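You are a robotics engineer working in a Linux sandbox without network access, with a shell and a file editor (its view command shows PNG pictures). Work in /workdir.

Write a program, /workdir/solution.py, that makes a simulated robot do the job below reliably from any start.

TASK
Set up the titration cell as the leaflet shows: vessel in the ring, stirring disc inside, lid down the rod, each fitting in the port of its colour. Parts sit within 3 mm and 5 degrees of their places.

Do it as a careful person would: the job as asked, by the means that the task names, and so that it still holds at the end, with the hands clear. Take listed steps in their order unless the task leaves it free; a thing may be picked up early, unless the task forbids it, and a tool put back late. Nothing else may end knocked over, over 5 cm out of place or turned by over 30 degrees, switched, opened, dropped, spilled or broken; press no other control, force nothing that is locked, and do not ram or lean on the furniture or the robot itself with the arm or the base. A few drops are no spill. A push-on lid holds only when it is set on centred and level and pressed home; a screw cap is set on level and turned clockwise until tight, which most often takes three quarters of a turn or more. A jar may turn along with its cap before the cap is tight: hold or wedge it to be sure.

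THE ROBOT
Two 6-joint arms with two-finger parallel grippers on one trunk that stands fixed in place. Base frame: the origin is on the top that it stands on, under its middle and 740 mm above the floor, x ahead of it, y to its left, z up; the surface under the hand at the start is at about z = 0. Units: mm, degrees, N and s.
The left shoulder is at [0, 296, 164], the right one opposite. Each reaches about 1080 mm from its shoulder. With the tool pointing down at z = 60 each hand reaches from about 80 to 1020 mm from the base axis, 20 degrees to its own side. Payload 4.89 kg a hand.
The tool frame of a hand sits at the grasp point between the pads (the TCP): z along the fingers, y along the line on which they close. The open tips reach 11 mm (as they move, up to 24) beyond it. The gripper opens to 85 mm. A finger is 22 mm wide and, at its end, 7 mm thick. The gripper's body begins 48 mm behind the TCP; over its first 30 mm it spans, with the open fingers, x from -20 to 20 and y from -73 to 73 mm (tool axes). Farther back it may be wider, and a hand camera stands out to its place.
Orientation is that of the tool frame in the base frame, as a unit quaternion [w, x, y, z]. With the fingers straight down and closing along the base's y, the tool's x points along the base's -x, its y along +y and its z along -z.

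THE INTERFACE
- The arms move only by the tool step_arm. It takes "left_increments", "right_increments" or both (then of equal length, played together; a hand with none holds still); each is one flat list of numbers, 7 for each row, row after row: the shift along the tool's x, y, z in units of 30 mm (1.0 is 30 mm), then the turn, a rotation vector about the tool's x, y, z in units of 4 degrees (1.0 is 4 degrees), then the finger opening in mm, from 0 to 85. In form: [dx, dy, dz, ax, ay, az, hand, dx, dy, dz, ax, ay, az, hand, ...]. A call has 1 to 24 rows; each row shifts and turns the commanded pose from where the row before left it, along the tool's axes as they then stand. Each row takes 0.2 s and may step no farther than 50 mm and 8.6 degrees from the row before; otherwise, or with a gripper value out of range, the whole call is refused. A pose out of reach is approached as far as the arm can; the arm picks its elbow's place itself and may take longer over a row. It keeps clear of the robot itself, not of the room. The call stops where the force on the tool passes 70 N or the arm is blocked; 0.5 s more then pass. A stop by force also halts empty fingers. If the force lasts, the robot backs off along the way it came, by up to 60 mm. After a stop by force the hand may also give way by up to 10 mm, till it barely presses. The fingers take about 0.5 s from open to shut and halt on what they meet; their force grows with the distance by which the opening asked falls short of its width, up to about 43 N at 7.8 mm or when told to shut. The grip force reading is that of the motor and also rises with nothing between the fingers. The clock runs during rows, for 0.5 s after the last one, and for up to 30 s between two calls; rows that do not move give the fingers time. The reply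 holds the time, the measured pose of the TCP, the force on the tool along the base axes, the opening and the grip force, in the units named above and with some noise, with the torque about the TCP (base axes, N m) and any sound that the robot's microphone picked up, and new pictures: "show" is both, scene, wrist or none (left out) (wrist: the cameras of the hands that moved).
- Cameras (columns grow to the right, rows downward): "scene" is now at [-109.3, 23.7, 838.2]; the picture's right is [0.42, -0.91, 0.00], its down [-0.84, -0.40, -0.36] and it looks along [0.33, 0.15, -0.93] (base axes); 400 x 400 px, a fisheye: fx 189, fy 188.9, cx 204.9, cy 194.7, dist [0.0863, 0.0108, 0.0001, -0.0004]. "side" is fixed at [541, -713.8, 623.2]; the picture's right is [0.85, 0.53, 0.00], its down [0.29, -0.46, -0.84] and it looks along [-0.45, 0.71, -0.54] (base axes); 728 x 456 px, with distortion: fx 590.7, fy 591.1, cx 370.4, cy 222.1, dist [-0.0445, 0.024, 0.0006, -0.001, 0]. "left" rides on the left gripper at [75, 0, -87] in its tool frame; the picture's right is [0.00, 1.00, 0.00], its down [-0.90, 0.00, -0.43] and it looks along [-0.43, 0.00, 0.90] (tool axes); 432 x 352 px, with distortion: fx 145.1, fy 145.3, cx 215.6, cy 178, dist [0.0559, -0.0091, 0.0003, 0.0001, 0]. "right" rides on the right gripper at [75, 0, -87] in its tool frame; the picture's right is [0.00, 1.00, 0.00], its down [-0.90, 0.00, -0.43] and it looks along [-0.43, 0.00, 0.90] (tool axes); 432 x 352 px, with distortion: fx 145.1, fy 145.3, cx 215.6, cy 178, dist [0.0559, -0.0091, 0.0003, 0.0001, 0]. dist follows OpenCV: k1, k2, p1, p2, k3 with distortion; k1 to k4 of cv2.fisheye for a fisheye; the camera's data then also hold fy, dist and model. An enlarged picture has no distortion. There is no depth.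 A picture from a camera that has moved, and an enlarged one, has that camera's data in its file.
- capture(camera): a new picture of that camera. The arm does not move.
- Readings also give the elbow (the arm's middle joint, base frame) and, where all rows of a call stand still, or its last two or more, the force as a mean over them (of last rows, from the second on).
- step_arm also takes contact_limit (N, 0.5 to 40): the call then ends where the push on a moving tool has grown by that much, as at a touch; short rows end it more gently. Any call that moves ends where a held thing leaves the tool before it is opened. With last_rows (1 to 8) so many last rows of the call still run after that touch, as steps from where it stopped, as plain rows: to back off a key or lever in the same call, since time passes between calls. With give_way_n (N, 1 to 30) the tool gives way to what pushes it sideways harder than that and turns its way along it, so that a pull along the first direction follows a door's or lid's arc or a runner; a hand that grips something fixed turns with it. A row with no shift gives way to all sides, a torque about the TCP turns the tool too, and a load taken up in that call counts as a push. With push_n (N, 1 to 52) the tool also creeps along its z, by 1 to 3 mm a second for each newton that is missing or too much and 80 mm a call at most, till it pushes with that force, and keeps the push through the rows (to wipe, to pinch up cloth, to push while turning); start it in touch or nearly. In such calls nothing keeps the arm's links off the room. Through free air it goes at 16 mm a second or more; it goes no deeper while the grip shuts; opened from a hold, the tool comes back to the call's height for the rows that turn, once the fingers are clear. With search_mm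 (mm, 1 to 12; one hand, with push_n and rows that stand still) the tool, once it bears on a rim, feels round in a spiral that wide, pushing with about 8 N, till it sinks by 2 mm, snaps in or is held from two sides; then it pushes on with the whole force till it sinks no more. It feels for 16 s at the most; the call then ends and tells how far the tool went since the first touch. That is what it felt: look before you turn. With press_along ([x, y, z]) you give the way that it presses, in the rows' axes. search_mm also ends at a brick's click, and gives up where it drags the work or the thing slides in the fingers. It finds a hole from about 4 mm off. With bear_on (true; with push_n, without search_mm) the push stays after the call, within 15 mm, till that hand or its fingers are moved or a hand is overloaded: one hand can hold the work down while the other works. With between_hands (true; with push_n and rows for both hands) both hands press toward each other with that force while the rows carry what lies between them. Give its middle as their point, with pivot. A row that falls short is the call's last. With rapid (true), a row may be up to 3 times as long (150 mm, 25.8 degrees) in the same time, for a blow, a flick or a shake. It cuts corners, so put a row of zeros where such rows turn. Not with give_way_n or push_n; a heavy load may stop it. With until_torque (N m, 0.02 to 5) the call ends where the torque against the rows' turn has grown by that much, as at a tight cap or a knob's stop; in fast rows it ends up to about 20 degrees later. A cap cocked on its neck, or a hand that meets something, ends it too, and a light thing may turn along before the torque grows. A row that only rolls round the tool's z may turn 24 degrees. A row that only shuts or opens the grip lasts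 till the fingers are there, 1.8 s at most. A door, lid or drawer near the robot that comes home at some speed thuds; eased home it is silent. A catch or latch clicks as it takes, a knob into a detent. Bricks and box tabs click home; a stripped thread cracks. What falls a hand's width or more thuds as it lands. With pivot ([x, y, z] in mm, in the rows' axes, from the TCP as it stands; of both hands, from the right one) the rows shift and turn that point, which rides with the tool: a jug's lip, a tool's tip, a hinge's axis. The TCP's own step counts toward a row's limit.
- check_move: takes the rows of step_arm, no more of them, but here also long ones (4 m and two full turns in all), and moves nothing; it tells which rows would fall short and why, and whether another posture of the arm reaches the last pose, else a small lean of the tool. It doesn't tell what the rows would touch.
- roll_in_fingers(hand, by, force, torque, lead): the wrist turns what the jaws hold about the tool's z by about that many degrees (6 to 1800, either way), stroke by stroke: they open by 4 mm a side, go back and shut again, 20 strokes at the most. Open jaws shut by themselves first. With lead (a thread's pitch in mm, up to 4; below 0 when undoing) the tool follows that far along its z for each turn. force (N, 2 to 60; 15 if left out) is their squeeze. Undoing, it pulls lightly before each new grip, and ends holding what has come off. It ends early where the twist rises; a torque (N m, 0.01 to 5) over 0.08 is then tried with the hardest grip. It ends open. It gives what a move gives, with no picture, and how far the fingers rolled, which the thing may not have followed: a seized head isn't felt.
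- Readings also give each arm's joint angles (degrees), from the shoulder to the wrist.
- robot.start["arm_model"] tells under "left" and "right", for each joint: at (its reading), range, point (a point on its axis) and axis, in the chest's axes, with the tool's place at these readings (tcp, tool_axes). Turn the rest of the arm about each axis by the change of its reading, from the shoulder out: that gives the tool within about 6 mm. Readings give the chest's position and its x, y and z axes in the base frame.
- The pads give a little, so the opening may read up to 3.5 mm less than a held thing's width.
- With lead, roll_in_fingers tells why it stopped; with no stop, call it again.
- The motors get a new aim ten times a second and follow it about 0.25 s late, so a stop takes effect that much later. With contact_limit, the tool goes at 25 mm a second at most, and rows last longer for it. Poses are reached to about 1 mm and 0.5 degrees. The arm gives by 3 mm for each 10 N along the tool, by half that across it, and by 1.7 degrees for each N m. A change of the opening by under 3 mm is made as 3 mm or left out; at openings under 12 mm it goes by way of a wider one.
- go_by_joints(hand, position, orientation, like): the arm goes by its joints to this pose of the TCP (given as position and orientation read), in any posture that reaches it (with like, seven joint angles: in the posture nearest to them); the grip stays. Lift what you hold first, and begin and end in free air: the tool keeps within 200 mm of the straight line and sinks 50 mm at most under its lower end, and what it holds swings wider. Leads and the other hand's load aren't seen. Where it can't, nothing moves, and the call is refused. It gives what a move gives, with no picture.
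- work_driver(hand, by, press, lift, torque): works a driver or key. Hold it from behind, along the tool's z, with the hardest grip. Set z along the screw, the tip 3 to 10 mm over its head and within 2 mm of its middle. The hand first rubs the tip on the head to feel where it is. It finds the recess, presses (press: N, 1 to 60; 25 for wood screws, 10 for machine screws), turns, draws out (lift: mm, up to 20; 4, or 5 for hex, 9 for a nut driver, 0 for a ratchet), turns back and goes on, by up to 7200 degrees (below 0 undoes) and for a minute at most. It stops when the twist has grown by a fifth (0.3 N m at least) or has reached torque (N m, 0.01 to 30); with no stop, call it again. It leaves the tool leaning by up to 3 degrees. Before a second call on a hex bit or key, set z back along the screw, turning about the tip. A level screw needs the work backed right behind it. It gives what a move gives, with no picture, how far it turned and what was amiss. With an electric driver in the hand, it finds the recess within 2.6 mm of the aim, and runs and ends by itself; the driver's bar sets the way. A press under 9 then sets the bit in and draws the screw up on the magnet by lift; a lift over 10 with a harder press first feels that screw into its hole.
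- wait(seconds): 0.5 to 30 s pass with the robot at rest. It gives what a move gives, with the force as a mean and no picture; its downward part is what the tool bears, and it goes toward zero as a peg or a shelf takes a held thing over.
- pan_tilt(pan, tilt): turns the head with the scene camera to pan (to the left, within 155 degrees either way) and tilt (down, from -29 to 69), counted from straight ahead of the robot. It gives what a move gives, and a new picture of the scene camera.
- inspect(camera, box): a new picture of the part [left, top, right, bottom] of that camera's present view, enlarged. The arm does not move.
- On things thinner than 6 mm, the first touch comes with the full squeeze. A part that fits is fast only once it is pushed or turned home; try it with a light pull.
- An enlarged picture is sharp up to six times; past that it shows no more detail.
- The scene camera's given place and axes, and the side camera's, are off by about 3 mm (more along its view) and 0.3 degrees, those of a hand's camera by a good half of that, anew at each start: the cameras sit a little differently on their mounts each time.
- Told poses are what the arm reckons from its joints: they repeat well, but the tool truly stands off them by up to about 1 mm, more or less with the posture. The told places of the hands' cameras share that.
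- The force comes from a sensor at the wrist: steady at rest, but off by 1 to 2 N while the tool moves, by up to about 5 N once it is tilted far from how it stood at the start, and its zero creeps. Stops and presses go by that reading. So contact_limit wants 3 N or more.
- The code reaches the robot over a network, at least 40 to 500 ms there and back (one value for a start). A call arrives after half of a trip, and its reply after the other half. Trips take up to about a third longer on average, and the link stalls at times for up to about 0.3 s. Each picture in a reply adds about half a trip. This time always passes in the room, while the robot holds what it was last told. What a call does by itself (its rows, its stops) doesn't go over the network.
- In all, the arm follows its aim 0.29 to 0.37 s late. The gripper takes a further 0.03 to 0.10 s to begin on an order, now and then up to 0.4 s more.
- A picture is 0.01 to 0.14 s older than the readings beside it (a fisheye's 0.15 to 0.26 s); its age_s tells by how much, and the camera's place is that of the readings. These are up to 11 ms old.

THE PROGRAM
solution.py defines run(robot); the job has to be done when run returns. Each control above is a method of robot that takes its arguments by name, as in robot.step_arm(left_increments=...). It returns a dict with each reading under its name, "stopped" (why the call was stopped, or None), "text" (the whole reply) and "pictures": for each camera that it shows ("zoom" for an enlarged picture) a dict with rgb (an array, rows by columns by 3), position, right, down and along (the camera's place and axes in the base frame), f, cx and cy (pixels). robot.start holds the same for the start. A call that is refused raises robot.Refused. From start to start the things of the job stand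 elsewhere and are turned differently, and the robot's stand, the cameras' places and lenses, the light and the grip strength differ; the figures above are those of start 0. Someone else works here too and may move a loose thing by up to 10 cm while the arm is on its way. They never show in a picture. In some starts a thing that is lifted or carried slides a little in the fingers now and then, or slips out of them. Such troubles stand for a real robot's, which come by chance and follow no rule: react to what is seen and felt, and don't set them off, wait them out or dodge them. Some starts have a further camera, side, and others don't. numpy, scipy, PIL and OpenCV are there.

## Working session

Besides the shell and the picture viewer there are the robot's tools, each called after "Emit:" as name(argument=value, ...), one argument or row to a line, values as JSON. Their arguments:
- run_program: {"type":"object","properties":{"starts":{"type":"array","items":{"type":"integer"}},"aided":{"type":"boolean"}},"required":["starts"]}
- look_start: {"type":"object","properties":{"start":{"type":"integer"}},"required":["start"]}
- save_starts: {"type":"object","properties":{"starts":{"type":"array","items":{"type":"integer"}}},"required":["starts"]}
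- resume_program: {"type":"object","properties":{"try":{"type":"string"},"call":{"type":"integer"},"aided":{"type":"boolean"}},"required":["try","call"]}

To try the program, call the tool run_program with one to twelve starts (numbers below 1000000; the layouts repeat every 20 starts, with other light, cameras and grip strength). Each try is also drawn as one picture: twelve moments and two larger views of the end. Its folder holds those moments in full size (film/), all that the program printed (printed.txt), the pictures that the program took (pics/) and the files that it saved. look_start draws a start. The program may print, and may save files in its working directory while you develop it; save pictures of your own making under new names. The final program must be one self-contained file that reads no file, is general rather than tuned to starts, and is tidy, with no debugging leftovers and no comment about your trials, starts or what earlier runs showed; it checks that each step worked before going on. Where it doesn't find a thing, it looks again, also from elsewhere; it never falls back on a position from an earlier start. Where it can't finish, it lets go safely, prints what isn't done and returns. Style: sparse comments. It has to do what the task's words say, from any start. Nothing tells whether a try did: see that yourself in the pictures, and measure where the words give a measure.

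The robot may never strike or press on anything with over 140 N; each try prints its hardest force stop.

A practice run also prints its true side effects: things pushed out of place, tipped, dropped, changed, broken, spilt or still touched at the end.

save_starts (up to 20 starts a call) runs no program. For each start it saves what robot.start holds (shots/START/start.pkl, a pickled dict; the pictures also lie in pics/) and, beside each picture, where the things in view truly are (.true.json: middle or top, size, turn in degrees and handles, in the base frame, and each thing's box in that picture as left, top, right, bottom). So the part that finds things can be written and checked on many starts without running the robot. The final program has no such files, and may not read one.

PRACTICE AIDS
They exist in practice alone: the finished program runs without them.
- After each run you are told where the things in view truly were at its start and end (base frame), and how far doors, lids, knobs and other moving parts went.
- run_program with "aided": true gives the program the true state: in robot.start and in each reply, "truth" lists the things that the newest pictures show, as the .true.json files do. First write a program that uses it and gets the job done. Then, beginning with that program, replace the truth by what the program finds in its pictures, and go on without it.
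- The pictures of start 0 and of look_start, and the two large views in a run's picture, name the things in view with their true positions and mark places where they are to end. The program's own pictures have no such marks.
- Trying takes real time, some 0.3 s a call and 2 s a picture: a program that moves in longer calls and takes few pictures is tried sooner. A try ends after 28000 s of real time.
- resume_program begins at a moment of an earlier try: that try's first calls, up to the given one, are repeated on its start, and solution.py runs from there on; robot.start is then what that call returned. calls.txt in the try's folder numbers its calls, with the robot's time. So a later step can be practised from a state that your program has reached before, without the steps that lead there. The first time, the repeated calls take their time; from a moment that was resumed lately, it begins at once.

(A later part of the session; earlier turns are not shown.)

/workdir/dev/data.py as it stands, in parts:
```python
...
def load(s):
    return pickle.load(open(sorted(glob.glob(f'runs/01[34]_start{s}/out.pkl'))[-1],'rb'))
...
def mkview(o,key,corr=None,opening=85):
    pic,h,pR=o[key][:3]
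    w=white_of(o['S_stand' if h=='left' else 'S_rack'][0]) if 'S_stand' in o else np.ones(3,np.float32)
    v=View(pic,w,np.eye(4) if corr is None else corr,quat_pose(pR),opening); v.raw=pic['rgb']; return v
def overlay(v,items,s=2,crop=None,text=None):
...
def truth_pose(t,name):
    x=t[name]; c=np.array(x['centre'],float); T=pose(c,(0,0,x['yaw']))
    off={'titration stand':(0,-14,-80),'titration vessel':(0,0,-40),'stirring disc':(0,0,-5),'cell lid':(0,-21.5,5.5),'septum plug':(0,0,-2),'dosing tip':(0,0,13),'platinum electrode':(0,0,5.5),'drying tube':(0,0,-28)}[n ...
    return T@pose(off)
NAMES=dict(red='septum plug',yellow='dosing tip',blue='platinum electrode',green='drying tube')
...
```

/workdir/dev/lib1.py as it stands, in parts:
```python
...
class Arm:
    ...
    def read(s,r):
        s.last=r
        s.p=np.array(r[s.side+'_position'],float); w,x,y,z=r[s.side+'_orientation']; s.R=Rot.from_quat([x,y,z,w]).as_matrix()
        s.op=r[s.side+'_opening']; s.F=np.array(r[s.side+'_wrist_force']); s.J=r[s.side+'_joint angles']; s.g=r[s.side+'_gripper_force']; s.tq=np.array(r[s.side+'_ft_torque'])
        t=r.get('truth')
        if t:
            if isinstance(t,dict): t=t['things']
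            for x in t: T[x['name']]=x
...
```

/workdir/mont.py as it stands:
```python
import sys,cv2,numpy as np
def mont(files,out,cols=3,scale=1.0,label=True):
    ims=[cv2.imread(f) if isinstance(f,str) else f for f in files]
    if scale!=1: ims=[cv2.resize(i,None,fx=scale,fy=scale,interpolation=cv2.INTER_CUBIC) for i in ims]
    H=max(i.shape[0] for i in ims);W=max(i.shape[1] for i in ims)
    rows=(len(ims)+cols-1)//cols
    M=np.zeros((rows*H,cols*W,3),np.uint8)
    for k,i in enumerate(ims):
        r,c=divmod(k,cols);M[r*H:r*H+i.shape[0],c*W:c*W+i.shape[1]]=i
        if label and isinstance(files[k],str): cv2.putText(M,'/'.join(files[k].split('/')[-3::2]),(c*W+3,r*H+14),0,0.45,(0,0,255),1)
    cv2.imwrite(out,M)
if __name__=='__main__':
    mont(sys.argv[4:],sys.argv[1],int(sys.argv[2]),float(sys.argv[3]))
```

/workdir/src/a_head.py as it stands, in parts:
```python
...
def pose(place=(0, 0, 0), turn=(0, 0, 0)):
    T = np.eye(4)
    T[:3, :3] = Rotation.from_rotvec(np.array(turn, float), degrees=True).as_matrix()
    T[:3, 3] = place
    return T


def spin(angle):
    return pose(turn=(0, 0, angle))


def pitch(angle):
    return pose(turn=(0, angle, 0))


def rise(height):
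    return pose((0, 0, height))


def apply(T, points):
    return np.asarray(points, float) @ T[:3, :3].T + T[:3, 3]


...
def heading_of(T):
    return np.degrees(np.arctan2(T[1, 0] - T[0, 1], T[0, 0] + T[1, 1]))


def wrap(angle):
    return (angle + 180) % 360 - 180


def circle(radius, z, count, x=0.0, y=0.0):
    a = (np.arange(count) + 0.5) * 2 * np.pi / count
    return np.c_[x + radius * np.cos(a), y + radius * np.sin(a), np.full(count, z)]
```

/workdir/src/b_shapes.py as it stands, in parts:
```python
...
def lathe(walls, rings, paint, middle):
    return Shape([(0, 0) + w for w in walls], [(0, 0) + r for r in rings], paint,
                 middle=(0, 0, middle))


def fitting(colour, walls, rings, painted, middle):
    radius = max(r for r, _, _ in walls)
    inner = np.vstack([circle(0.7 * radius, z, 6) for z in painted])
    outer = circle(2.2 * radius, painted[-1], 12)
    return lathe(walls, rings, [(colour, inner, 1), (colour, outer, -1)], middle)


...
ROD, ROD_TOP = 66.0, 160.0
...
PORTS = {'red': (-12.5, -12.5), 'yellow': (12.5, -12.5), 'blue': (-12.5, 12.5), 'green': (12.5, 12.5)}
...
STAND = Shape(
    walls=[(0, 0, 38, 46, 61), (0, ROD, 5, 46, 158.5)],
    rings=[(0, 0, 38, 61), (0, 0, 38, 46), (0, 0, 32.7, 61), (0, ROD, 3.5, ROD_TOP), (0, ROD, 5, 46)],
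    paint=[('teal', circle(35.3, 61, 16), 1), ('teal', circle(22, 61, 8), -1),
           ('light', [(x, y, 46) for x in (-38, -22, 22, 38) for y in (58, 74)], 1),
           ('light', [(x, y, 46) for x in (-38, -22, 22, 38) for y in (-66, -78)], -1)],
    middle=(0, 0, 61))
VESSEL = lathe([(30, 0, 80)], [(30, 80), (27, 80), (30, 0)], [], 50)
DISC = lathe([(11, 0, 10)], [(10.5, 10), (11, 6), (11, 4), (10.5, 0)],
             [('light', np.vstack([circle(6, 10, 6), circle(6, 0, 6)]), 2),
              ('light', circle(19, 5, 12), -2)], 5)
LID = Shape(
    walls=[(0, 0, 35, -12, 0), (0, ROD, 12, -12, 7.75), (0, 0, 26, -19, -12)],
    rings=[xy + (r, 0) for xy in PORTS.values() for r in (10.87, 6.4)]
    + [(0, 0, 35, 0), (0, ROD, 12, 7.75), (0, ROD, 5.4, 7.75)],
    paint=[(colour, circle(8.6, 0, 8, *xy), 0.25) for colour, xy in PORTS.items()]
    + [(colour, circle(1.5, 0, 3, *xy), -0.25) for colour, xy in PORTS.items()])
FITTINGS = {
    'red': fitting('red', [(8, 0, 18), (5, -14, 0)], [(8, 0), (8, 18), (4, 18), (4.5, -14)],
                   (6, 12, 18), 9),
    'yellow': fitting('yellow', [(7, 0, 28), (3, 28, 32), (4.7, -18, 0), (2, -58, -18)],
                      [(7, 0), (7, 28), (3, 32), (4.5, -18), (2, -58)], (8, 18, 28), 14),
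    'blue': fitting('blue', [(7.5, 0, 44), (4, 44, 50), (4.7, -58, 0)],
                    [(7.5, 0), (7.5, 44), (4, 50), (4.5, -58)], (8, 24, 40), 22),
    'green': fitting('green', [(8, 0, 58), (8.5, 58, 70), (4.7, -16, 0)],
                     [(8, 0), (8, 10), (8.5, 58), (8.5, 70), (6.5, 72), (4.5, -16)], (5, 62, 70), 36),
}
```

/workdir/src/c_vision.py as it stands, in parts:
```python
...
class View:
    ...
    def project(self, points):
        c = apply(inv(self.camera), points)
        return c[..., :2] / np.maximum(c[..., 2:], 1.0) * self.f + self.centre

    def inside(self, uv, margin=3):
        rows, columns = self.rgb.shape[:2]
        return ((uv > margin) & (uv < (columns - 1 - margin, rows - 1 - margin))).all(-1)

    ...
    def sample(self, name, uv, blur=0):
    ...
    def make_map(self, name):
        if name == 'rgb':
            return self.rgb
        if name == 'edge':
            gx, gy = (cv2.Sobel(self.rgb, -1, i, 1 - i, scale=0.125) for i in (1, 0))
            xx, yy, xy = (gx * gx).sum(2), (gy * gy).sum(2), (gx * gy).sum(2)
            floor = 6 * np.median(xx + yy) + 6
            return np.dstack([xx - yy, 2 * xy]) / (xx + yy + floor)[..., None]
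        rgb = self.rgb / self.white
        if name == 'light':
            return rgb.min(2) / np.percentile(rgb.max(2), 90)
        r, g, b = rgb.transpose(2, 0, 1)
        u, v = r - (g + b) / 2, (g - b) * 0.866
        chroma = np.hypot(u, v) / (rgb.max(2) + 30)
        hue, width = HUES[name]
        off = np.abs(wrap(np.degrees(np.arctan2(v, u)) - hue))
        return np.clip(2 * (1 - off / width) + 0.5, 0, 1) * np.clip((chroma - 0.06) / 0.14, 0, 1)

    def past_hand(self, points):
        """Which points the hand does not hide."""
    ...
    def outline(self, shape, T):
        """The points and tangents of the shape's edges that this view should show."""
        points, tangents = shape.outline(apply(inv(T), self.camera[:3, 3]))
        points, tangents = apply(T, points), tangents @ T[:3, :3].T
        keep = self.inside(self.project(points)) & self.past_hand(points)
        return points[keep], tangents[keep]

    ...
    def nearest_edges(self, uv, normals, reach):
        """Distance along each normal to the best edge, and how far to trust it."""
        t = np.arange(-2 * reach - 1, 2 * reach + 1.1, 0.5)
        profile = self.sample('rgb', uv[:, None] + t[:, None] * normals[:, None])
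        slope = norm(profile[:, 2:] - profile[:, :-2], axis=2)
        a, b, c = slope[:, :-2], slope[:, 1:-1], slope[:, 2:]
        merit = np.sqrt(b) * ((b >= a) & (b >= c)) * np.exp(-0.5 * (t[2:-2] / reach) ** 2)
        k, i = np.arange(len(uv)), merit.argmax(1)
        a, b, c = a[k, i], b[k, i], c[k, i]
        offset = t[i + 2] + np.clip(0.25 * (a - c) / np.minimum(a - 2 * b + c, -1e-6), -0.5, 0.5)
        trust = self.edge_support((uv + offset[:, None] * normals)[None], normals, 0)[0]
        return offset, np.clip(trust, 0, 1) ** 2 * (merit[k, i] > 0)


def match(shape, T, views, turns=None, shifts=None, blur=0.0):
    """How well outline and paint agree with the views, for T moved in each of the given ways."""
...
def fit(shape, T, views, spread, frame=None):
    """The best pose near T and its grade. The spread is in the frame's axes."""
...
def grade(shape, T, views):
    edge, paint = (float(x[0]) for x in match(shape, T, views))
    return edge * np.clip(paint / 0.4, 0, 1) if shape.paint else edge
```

View /workdir/v/a.png

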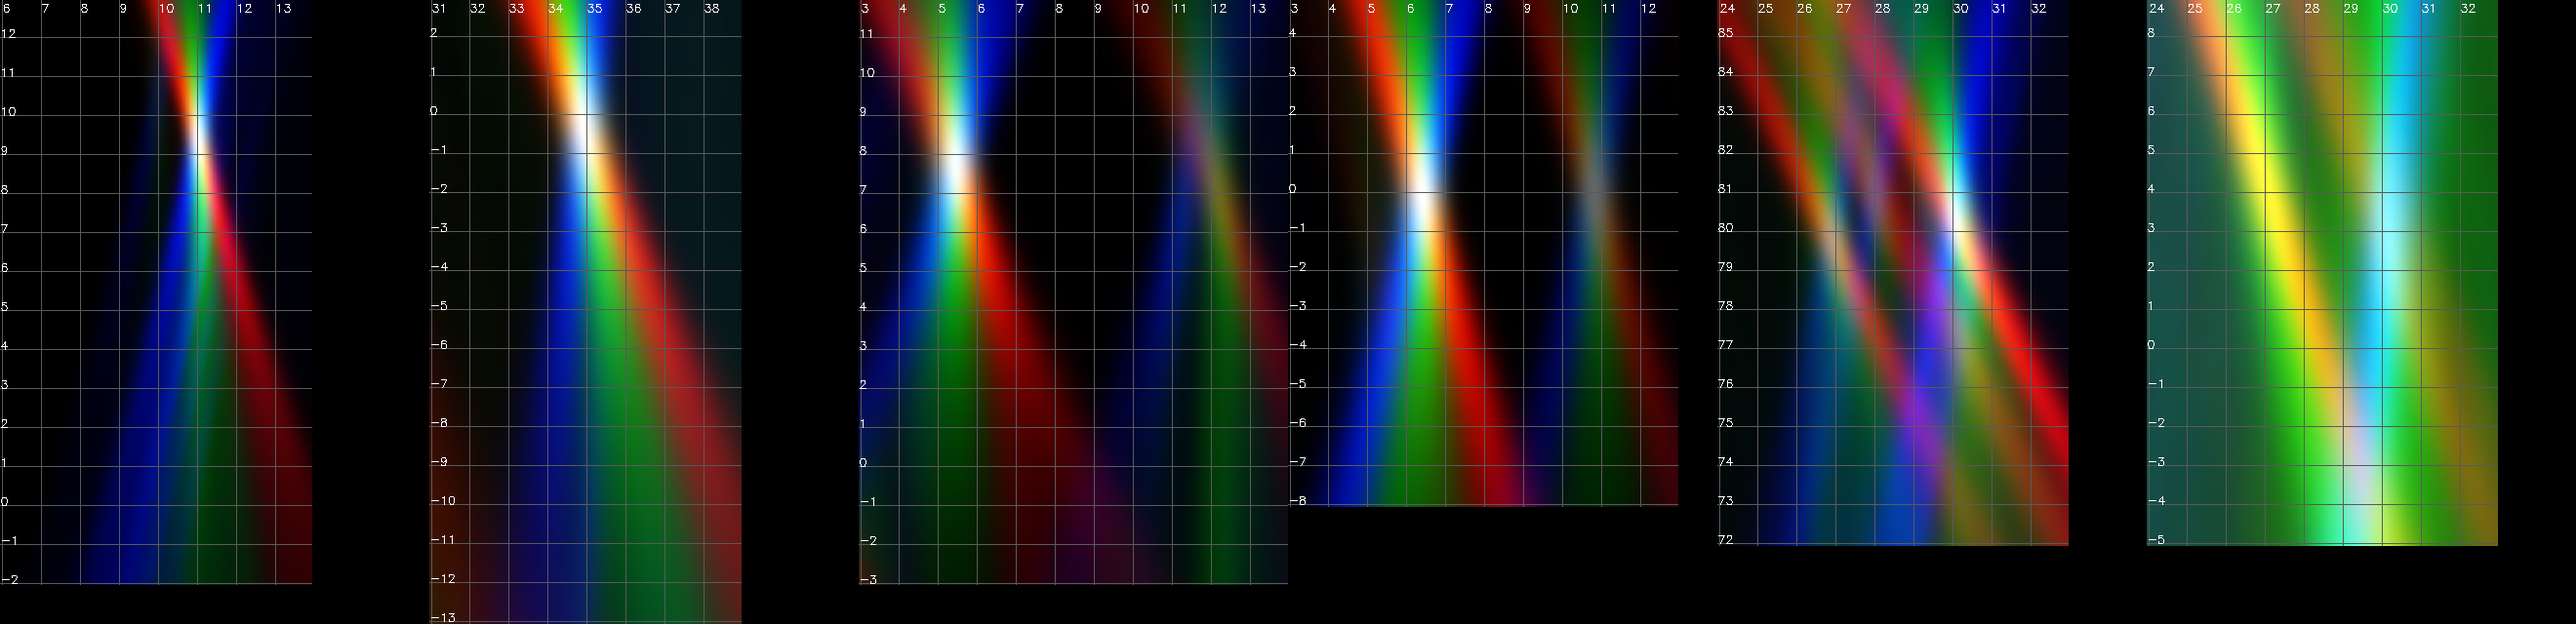

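View /workdir/v/disc.png

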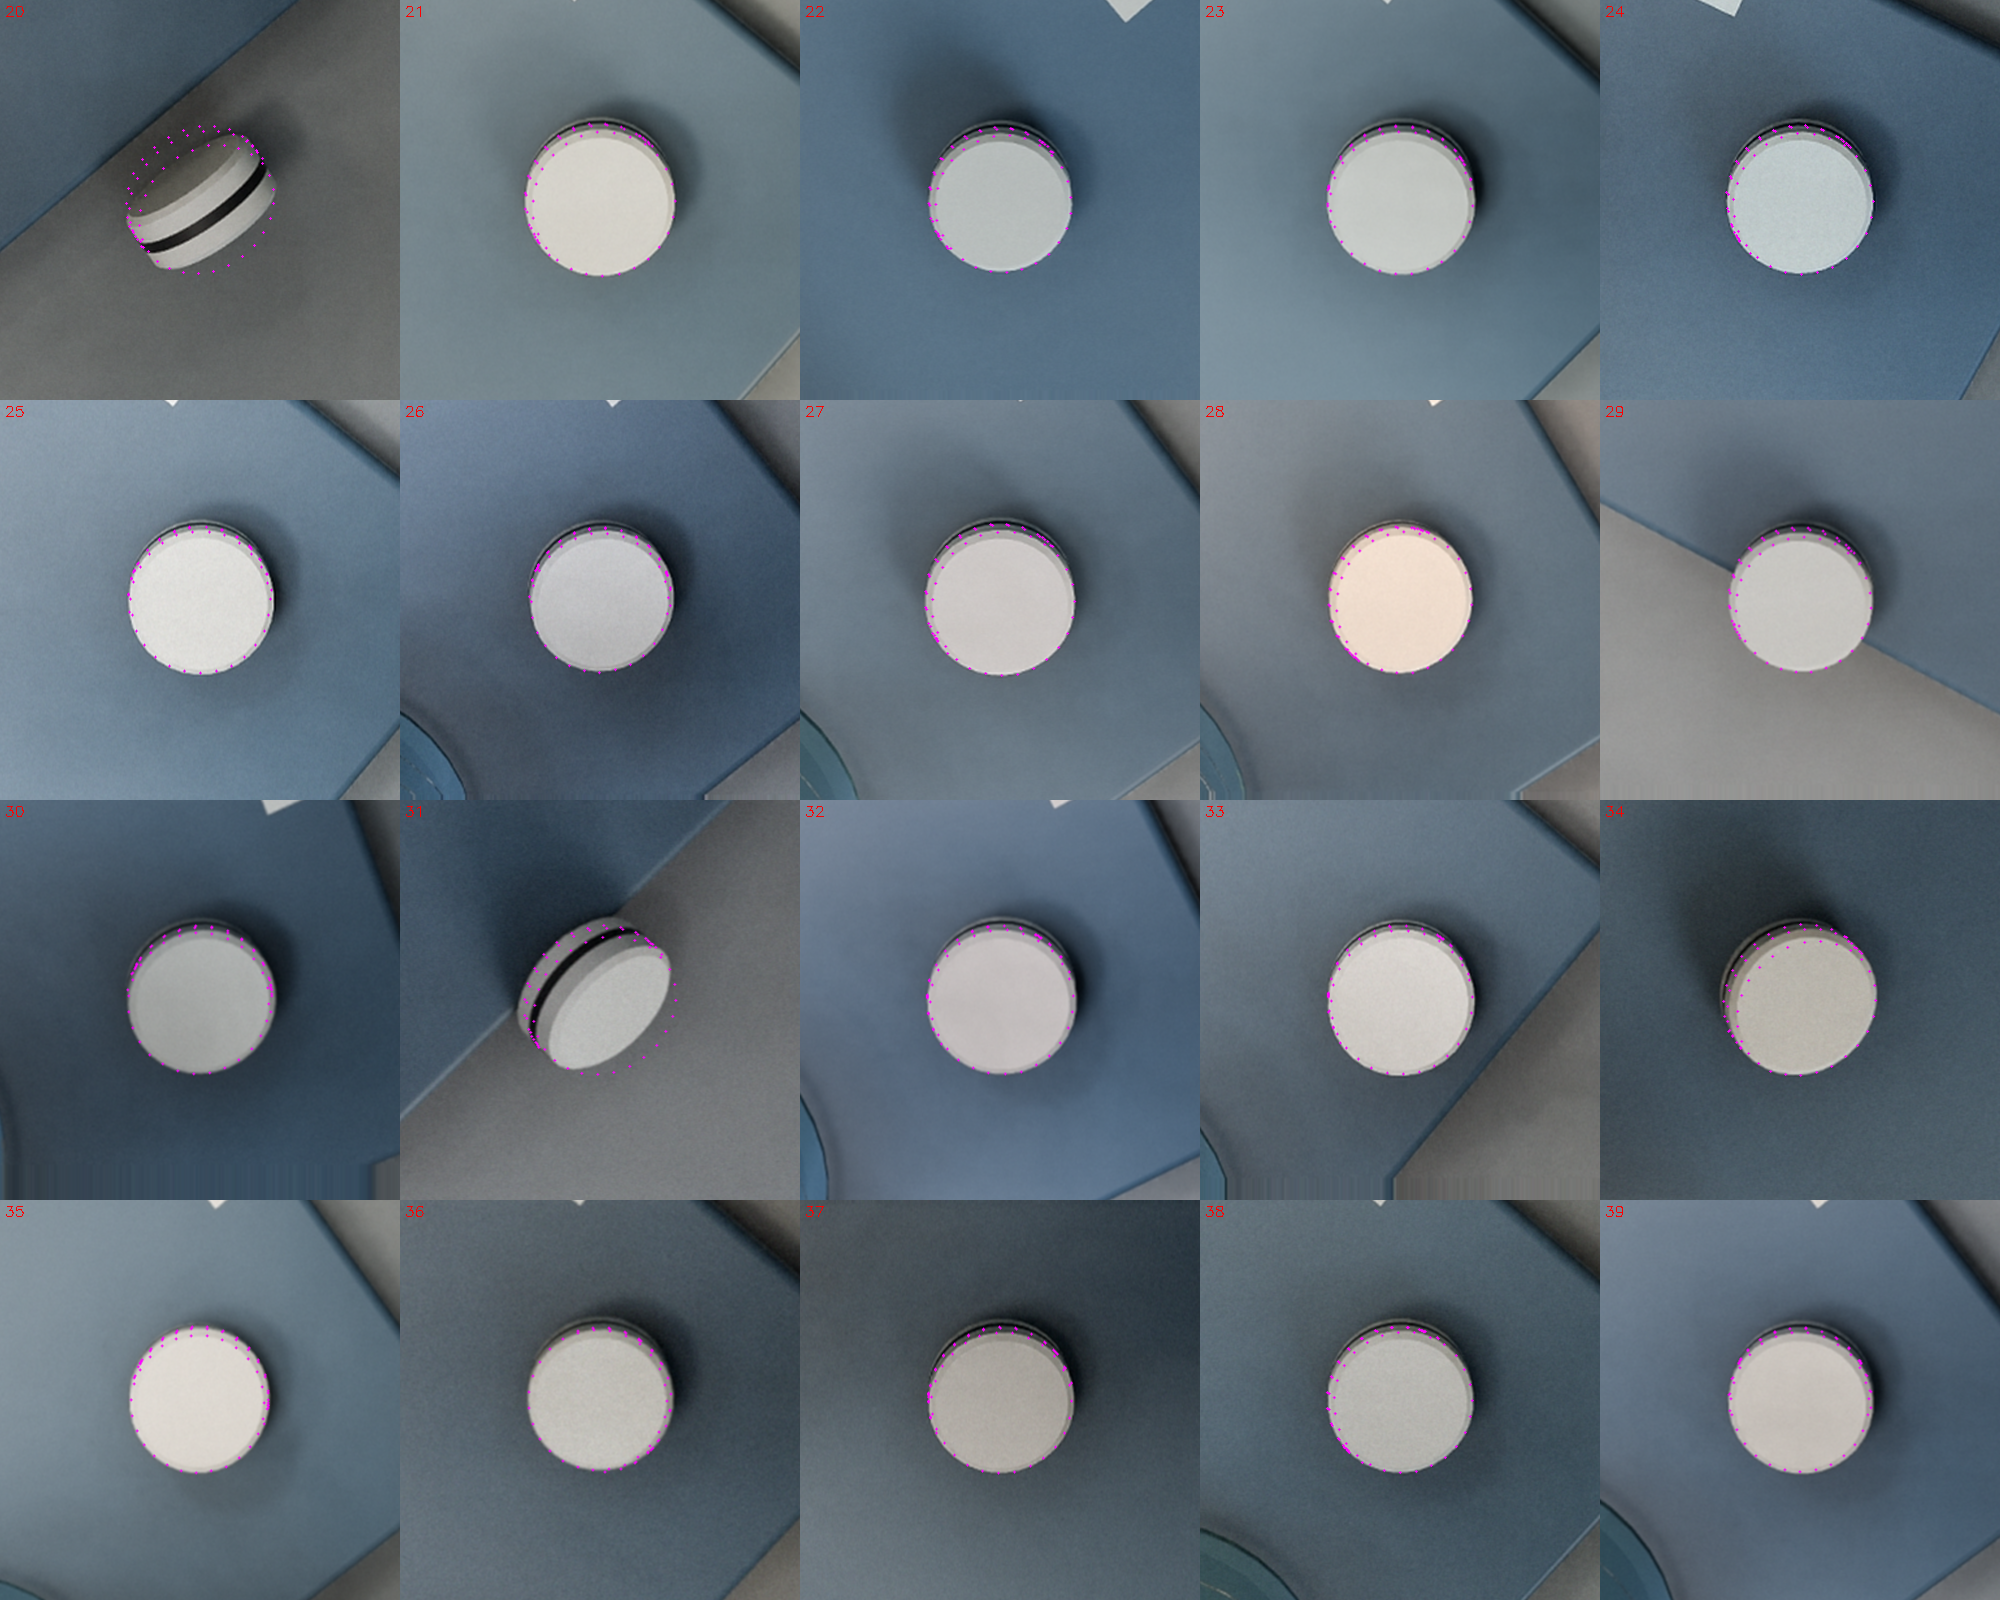

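```bash
cd /workdir && python3 - <<'E'
s=open('src/b_shapes.py').read()
s=s.replace("VESSEL = lathe([(30, 0, 80)], [(30, 80), (27, 80), (30, 0)], [], 50)","VESSEL = lathe([(30, 0.5, 80)], [(30, 80), (27, 79), (30, 0.5)], [], 50)")
s=s.replace("DISC = lathe([(11, 0, 10)], [(10.5, 10), (11, 6), (11, 4), (10.5, 0)],","DISC = lathe([(11, 1, 9), (10, 0, 10)], [(10, 10), (11, 9), (11, 6), (11, 4), (11, 1), (10, 0)],")
s=s.replace("[(0, 0, 35, 0), (0, ROD, 12, 7.75), (0, ROD, 5.4, 7.75)]","[(0, 0, 35, -0.3), (0, ROD, 12, 7.7), (0, ROD, 5.45, 7.7)]").replace("(0, 0, 35, -12, 0), (0, ROD, 12, -12, 7.75)","(0, 0, 35, -12, -0.3), (0, ROD, 12, -12, 7.7)")
open('src/b_shapes.py','w').write(s)
s=open('src/c_vision.py').read()
s=s.replace('''    edge, paint = (float(x[0]) for x in match(shape, T, views))
    return edge * np.clip(paint / 0.4, 0, 1) if shape.paint else edge
''','''    return float(merit(shape, *match(shape, T, views))[0])


def merit(shape, edge, paint):
    return edge * np.clip(paint / 0.6, 0, 1) if shape.paint else edge


def candidates(shape, rests, views, allowed, keep=6):
    """The best matches anywhere on the table, for a thing in one of its resting poses."""
    steps = np.arange(-24, 24, 3.0)
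    shifts = np.array([(x, y, 0) for x in steps for y in steps])
    turns = np.tile(np.eye(3), (len(shifts), 1, 1))
    tiles = np.array([(x, y, 0) for x in range(60, 680, 48) for y in range(-640, 660, 48)], float)
    found = []
    for rest in rests:
        colour, spots, _ = shape.paint[0] if shape.paint else (None, [shape.middle], 0)
        key = apply(rest, spots[0]) + tiles[:, None] + shifts
        pixels = [view.project(key) for view in views]
        shown = np.array([view.inside(uv) for view, uv in zip(views, pixels)]).mean(2) > 0.3
        for i in np.flatnonzero(shown.sum(0) >= min(2, len(views))):
            seen = [(view, uv[i:i + 1]) for view, uv, ok in zip(views, pixels, shown[:, i]) if ok]
            if colour and np.mean([v.sample(colour, uv, 1) for v, uv in seen], 0).max() < 0.45:
                continue
            T = pose(tiles[i]) @ rest
            edge, paint = match(shape, T, [view for view, _ in seen], turns, shifts, blur=1.5)
            value = merit(shape, edge + 0.1, paint) * allowed(apply(T, shape.middle) + shifts)
            found.append((value.max(), pose(shifts[value.argmax()]) @ T))
    chosen = []
    for value, T in sorted(found, key=lambda f: -f[0]):
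        near = sum(norm(apply(T, shape.middle) - apply(U, shape.middle)) < 25 for U in chosen)
        if value > 0 and near < 2 and len(chosen) < keep:
            chosen.append(T)
    return chosen


def best_fit(shape, guesses, views, spread):
    fits = [fit(shape, T, views, spread) for T in guesses]
    return max(fits, key=lambda f: f[1], default=(None, 0.0))
''')
open('src/c_vision.py','w').write(s)
E
cat > dev/t4.py <<'E'
import sys; sys.path.insert(0,'dev')
from data import *
import time
CAL=pickle.load(open('dev/cal.pkl','rb'))
edge=[spin(a)@pose((0,0,13))@pitch(90)@rise(-5) for a in (0,45,90,135)]
jobs={'stand':(STAND,'titration stand','S_stand',[spin(a) for a in range(0,360,15)],(3,3,1,0,0,6)),
 'lid':(LID,'cell lid','S_tray',[rise(26)@spin(a) for a in range(0,360,15)],(3,3,3,6,6,6)),
 'vessel':(VESSEL,'titration vessel','S_tray',[rise(7)],(4,4,3,8,8,0)),
 'disc':(DISC,'stirring disc','S_tray',[rise(7)]+edge,(2,2,2,12,12,12))}
for c in NAMES: jobs[c]=(FITTINGS[c],NAMES[c],'S_rack',[rise(74)],(3,3,1,0,0,0))
for what in sys.argv[1:]:
  shape,name,key,rests,spread=jobs[what]; out=[]; t0=time.time()
  for s in range(20,40):
    o=load(s)
    V=[mkview(o,key,CAL[s] if key!='S_rack' else None)]
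    T0=truth_pose(o['truth'],name)
    C=candidates(shape,rests,V,lambda P:1.0)
    F=[fit(shape,T,V,spread) for T in C]
    err=[norm((apply(T,shape.middle)-apply(T0,shape.middle))[:2])+(abs(wrap(heading_of(T)-heading_of(T0))) if what in('lid','stand') else 0) for T,g in F]
    good=[g for (T,g),e in zip(F,err) if e<9]; bad=[g for (T,g),e in zip(F,err) if e>=9]
    out.append(f"{s}:{max(good,default=-1):.2f}/{max(bad,default=0):.2f}"+('!' if max(good,default=-1)<max(bad,default=0) else ''))
  print(what,round((time.time()-t0)/20,1),'s',' '.join(out),flush=True)
E
(python3 dev/t4.py stand vessel red yellow & python3 dev/t4.py lid disc blue green; wait)
```

```text
stand 1.1 s 20:-1.00/0.74! 21:0.88/0.18 22:-1.00/0.89! 23:0.85/0.67 24:0.85/0.64 25:0.77/0.61 26:0.84/0.60 27:0.86/0.28 28:0.92/0.19 29:0.89/0.74 30:0.83/0.34 31:0.76/0.52 32:0.86/0.58 33:0.81/0.70 34:-1.00/0.90! 35:0.93/0.13 36:-1.00/0.68! 37:0.92/0.70 38:0.87/0.20 39:0.92/0.64
lid 1.2 s 20:0.90/0.14 21:0.75/0.11 22:0.88/0.16 23:0.63/0.15 24:0.82/0.12 25:0.80/0.11 26:0.72/0.12 27:0.71/0.11 28:0.81/0.10 29:0.87/0.12 30:0.87/0.10 31:0.87/0.14 32:0.59/0.15 33:0.85/0.12 34:0.85/0.17 35:-1.00/0.15! 36:0.55/0.12 37:0.91/0.18 38:0.81/0.13 39:0.65/0.09
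vessel 0.3 s 20:0.71/0.75! 21:0.78/0.73 22:0.76/0.83! 23:-1.00/0.83! 24:0.82/0.62 25:0.75/0.82! 26:0.76/0.73 27:0.86/0.87! 28:0.69/0.89! 29:0.80/0.85! 30:0.73/0.77! 31:0.83/0.63 32:0.81/0.88! 33:0.62/0.92! 34:0.76/0.75 35:0.66/0.86! 36:0.81/0.69 37:0.64/0.89! 38:0.75/0.59 39:0.82/0.86!
red 0.1 s 20:0.92/0.15 21:0.91/0.19 22:0.92/0.11 23:0.88/0.22 24:0.84/0.00 25:0.80/0.14 26:0.83/0.18 27:0.87/0.19 28:0.89/0.00 29:0.92/0.11 30:0.94/0.11 31:0.95/0.16 32:0.95/0.16 33:0.85/0.15 34:0.93/0.12 35:0.80/0.12 36:0.96/0.15 37:0.92/0.18 38:0.88/0.15 39:0.87/0.14
yellow 0.2 s 20:0.53/0.19 21:0.29/0.15 22:0.42/0.13 23:0.30/0.12 24:0.39/0.22 25:0.42/0.00 26:0.55/0.11 27:0.46/0.16 28:0.46/0.24 29:0.60/0.17 30:0.49/0.18 31:0.49/0.25 32:0.42/0.14 33:0.41/0.20 34:0.54/0.24 35:0.47/0.19 36:0.48/0.23 37:0.76/0.11 38:0.59/0.14 39:0.43/0.13
disc 1.5 s 20:-1.00/0.71! 21:0.98/0.62 22:0.99/0.75 23:0.98/0.68 24:0.98/0.60 25:0.98/0.71 26:0.98/0.53 27:0.99/0.57 28:0.98/0.59 29:0.97/0.58 30:0.99/0.72 31:0.89/0.50 32:0.98/0.62 33:0.99/0.74 34:0.98/0.57 35:0.98/0.66 36:0.98/0.54 37:0.97/0.78 38:0.98/0.70 39:0.98/0.80
blue 0.2 s 20:0.93/0.20 21:0.58/0.02 22:0.54/0.17 23:0.52/0.00 24:0.68/0.21 25:0.73/0.09 26:0.49/0.12 27:0.47/0.03 28:0.53/0.19 29:0.94/0.24 30:0.92/0.12 31:0.63/0.23 32:0.61/0.21 33:0.76/0.15 34:0.82/0.25 35:0.48/0.04 36:0.69/0.26 37:0.52/0.02 38:0.89/0.03 39:0.51/0.24
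green 0.2 s 20:0.73/0.12 21:0.70/0.20 22:0.67/0.06 23:0.69/0.16 24:0.72/0.10 25:0.50/0.05 26:-1.00/0.11! 27:0.61/0.07 28:0.74/0.08 29:0.77/0.11 30:0.78/0.08 31:0.74/0.06 32:0.69/0.06 33:0.71/0.06 34:0.73/0.17 35:0.70/0.15 36:0.80/0.07 37:0.75/0.12 38:0.74/0.13 39:0.75/0.08
```

```bash
cd /workdir && cat > dev/t5.py <<'E'
import sys; sys.path.insert(0,'dev')
src=open('dev/t4.py').read(); exec(src[:src.index('for what in')])
ims=[]
for what,s in eval(sys.argv[1]):
    shape,name,key,rests,spread=jobs[what]; o=load(s)
    V=[mkview(o,key,CAL[s] if key!='S_rack' else None)]
    C=candidates(shape,rests,V,lambda P:1.0); T,g=best_fit(shape,C,V,spread); T0=truth_pose(o['truth'],name)
    print(what,s,g,np.array(match(shape,T,V)).ravel(),np.array(match(shape,T0,V)).ravel())
    ims.append(overlay(V[0],[(shape,T)],1.4,None,f'{what} {s}'))
o=load(23); v=mkview(o,'S_tray'); 
for s in (23,28,33):
    v=mkview(load(s),'S_tray'); rgb=v.rgb/v.white; t=(rgb[...,1]-(rgb[...,0]*.45+rgb[...,2]*.55))/(rgb.max(2)+30)
    ims.append(cv2.resize(np.dstack([np.clip(128+t*2500,0,255).astype(np.uint8)]*3),None,fx=1.4,fy=1.4))
mont(ims,'v/a.png',3)
E
python3 dev/t5.py "[('stand',20),('stand',34),('lid',35),('vessel',23),('vessel',33),('disc',20)]"
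```

```text
stand 20 0.7361566962257017 [0.74 0.76] [0.84 1.51]
stand 34 0.9030377690194914 [0.9  0.64] [0.7  1.47]
lid 35 0.1463846418019678 [0.37 0.24] [0.79 0.09]
vessel 23 0.8334403339626136 [0.83 0.  ] [0.09 0.  ]
vessel 33 0.9243297931840913 [0.92 0.  ] [0.57 0.  ]
disc 20 0.7137058484161276 [0.71 0.65] [0.11 0.5 ]
```

View /workdir/v/a.png

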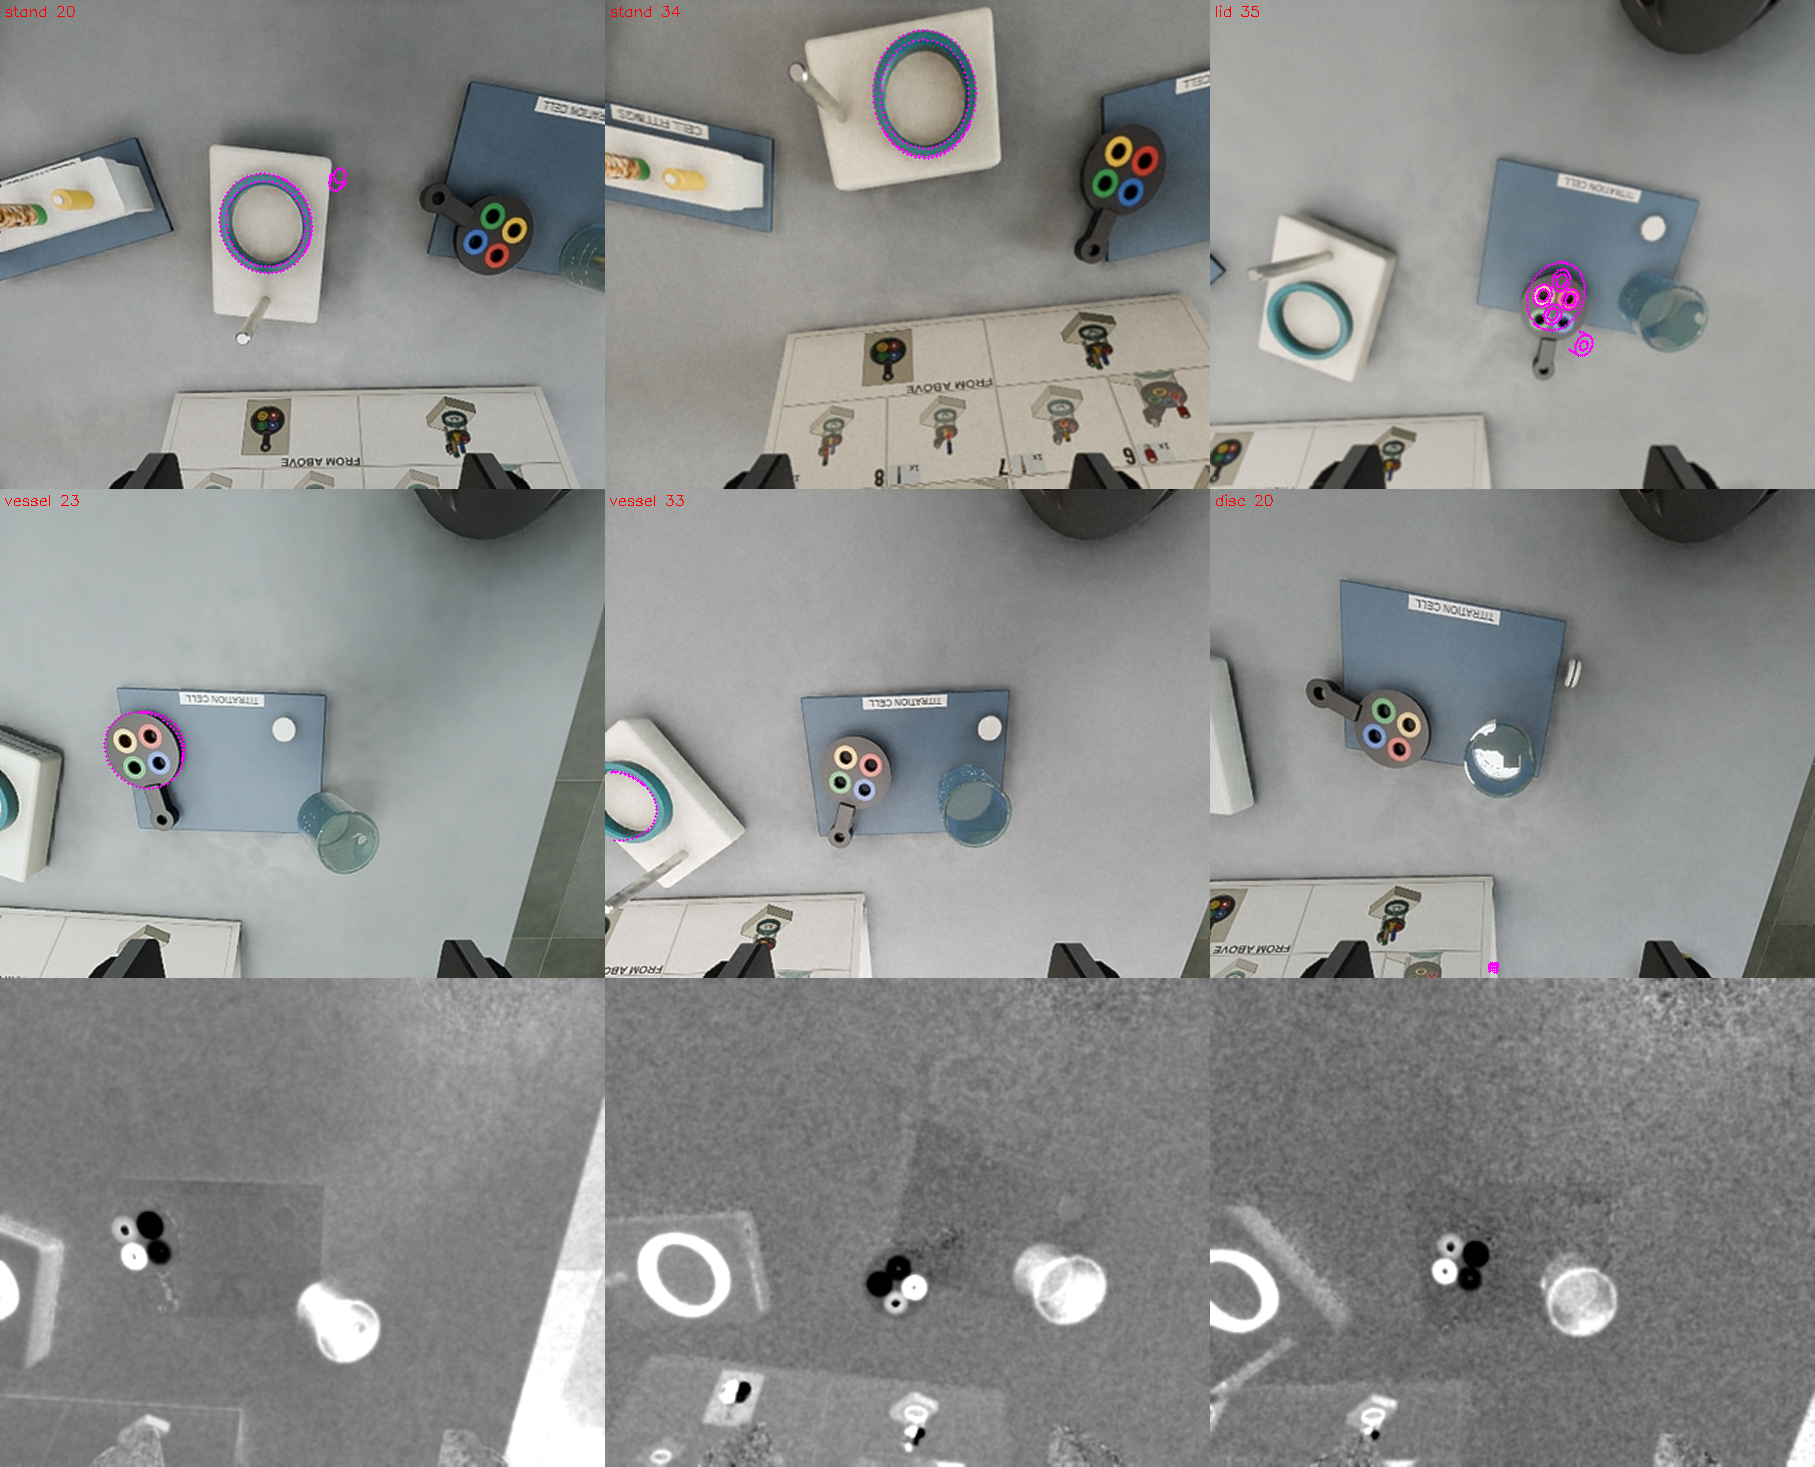

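```bash
cd /workdir && python3 - <<'E'
s=open('src/b_shapes.py').read()
s=s.replace('''    paint=[('teal', circle(35.3, 61, 16), 1), ('teal', circle(22, 61, 8), -1),
           ('light', [(x, y, 46) for x in (-38, -22, 22, 38) for y in (58, 74)], 1),
           ('light', [(x, y, 46) for x in (-38, -22, 22, 38) for y in (-66, -78)], -1)],''','''    paint=[('teal', circle(35.3, 61, 16), 0.7), ('teal', circle(47, 50, 12), -0.7),
           ('light', [(x, y, 46) for x in (-38, -22, 22, 38) for y in (58, 74)], 1),
           ('light', [(x, y, 46) for x in (-38, -22, 22, 38) for y in (-68, -80)], -1)],''')
s=s.replace("[(30, 80), (27, 79), (30, 0.5)], [], 50)","""[(30, 80), (27, 79), (30, 0.5)],
               [('glass', np.vstack([circle(12, 70, 6), circle(26, 78, 16), circle(20, 30, 8)]), 1.3),
                ('glass', circle(44, 70, 16), -1)], 50)""")
s=s.replace('''for colour, xy in PORTS.items()]
    + [(colour, circle(1.5, 0, 3, *xy), -0.25) for colour, xy in PORTS.items()])''','''for colour, xy in PORTS.items()])''')
s=s.replace("circle(8.6, 0, 8, *xy), 0.25)","circle(8.6, 0, 8, *xy), 0.3)")
s=s.replace("for z in painted])\n    outer = circle(2.2 * radius, painted[-1], 12)","for z in painted])\n    outer = circle(2.2 * radius, painted[0], 12)")
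s=s.replace("(6, 12, 18), 9)","(16, 11, 6), 9)").replace("(8, 18, 28), 14)","(26, 17, 8), 14)").replace("(8, 24, 40), 22)","(40, 24, 8), 22)").replace("(5, 62, 70), 36)","(70, 63, 5), 36)")
s=s.replace("[(colour, inner, 1), (colour, outer, -1)]","[(colour, inner, 1.4), (colour, outer, -1)]")
open('src/b_shapes.py','w').write(s)
s=open('src/c_vision.py').read()
s=s.replace('''        u, v = r - (g + b) / 2, (g - b) * 0.866
        chroma = np.hypot(u, v) / (rgb.max(2) + 30)
''','''        level = rgb.max(2) + 30
        if name == 'glass':
            return np.clip(((g - 0.45 * r - 0.55 * b) / level - 0.008) / 0.025, 0, 1)
        u, v = r - (g + b) / 2, (g - b) * 0.866
        chroma = np.hypot(u, v) / level
''')
s=s.replace("np.clip((chroma - 0.06) / 0.14, 0, 1)","np.clip((chroma - 0.04) / 0.11, 0, 1)")
s=s.replace("keep = self.inside(self.project(points)) & self.past_hand(points)","keep = self.past_hand(points)")
s=s.replace('''    return float(merit(shape, *match(shape, T, views))[0])


def merit(shape, edge, paint):
    return edge * np.clip(paint / 0.6, 0, 1) if shape.paint else edge
''','''    edge, paint = match(shape, T, views)
    return float(edge[0] * np.clip(paint[0] / 0.7, 0, 1))
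''')
s=s.replace("value = merit(shape, edge + 0.1, paint) * allowed","value = (np.maximum(edge, 0) + 0.1) * paint * allowed")
s=s.replace("shape.paint[0] if shape.paint else (None, [shape.middle], 0)","shape.paint[0]").replace("if colour and np.mean","if np.mean")
s=s.replace("return offset, np.clip(trust, 0, 1) ** 2 * (merit[k, i] > 0)","return offset, np.clip(trust, 0, 1) ** 2 * (merit[k, i] > 0) * self.inside(uv, 2 * reach + 2)")
s=s.replace("floor = 6 * np.median(xx + yy) + 6","floor = 6 * np.median(xx + yy) + 3")
open('src/c_vision.py','w').write(s)
E
(python3 dev/t4.py stand vessel red yellow & python3 dev/t4.py lid disc blue green; wait)
```

```text
lid 1.2 s 20:0.90/0.18 21:0.88/0.13 22:0.88/0.18 23:0.88/0.17 24:0.82/0.23 25:0.83/0.13 26:0.89/0.15 27:0.90/0.18 28:0.87/0.16 29:0.88/0.21 30:0.87/0.21 31:0.88/0.14 32:0.88/0.20 33:0.86/0.18 34:0.86/0.19 35:0.88/0.18 36:0.87/0.21 37:0.91/0.17 38:0.82/0.16 39:0.84/0.20
stand 1.3 s 20:0.85/0.18 21:0.89/0.15 22:-1.00/0.89! 23:0.86/0.23 24:-1.00/0.61! 25:0.76/0.60 26:0.85/0.08 27:0.86/0.26 28:0.93/0.61 29:0.89/0.59 30:0.83/0.60 31:0.77/0.57 32:0.87/0.21 33:0.81/0.16 34:-1.00/0.63! 35:0.93/0.60 36:-1.00/0.88! 37:0.92/0.20 38:0.87/0.07 39:-1.00/0.63!
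vessel 0.3 s 20:0.51/0.27 21:0.79/0.18 22:0.85/0.37 23:0.84/0.18 24:0.82/0.47 25:0.76/0.85! 26:0.64/0.26 27:0.16/0.38! 28:0.70/0.83! 29:0.82/0.51 30:0.72/0.36 31:0.68/0.73! 32:0.83/0.37 33:0.64/0.75! 34:0.78/0.72 35:0.67/0.86! 36:0.74/0.24 37:0.65/0.40 38:0.76/0.80! 39:0.84/0.58
red 0.1 s 20:0.93/0.22 21:0.91/0.20 22:0.93/0.11 23:0.88/0.18 24:0.84/0.00 25:0.81/0.27 26:0.84/0.26 27:0.87/0.29 28:0.89/0.00 29:0.92/0.19 30:0.95/0.14 31:0.95/0.25 32:0.96/0.24 33:0.86/0.24 34:0.93/0.19 35:0.80/0.22 36:0.96/0.21 37:0.93/0.25 38:0.88/0.21 39:0.87/0.21
yellow 0.2 s 20:0.53/0.32 21:0.29/0.21 22:0.42/0.32 23:0.29/0.27 24:0.38/0.35 25:0.43/0.16 26:0.56/0.23 27:0.47/0.26 28:0.46/0.28 29:0.60/0.22 30:0.50/0.33 31:0.50/0.32 32:0.44/0.18 33:0.42/0.28 34:0.54/0.31 35:0.47/0.24 36:0.49/0.40 37:0.77/0.28 38:0.60/0.18 39:0.43/0.20
disc 1.6 s 20:-1.00/0.58! 21:0.98/0.55 22:0.99/0.61 23:0.99/0.50 24:0.99/0.30 25:0.98/0.59 26:0.98/0.53 27:0.99/0.41 28:0.98/0.51 29:0.98/0.52 30:0.99/0.64 31:0.87/0.32 32:0.98/0.51 33:0.99/0.77 34:0.98/0.49 35:0.98/0.57 36:0.98/0.44 37:0.97/0.66 38:0.98/0.70 39:0.98/0.76
blue 0.2 s 20:0.94/0.34 21:0.58/0.04 22:0.55/0.22 23:0.52/0.08 24:0.68/0.35 25:0.75/0.22 26:0.82/0.28 27:0.47/0.06 28:0.53/0.28 29:0.94/0.34 30:0.92/0.35 31:0.63/0.34 32:0.61/0.36 33:0.79/0.36 34:0.82/0.37 35:0.47/0.05 36:0.70/0.38 37:0.51/0.17 38:0.90/0.18 39:0.55/0.35
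green 0.2 s 20:0.74/0.13 21:0.71/0.06 22:0.68/0.12 23:0.70/0.13 24:0.72/0.12 25:0.70/0.12 26:0.76/0.11 27:0.61/0.13 28:0.74/0.12 29:0.77/0.16 30:0.79/0.12 31:0.75/0.12 32:0.70/0.14 33:0.71/0.12 34:0.74/0.23 35:0.71/0.13 36:0.80/0.09 37:0.76/0.18 38:0.74/0.21 39:0.75/0.07
```

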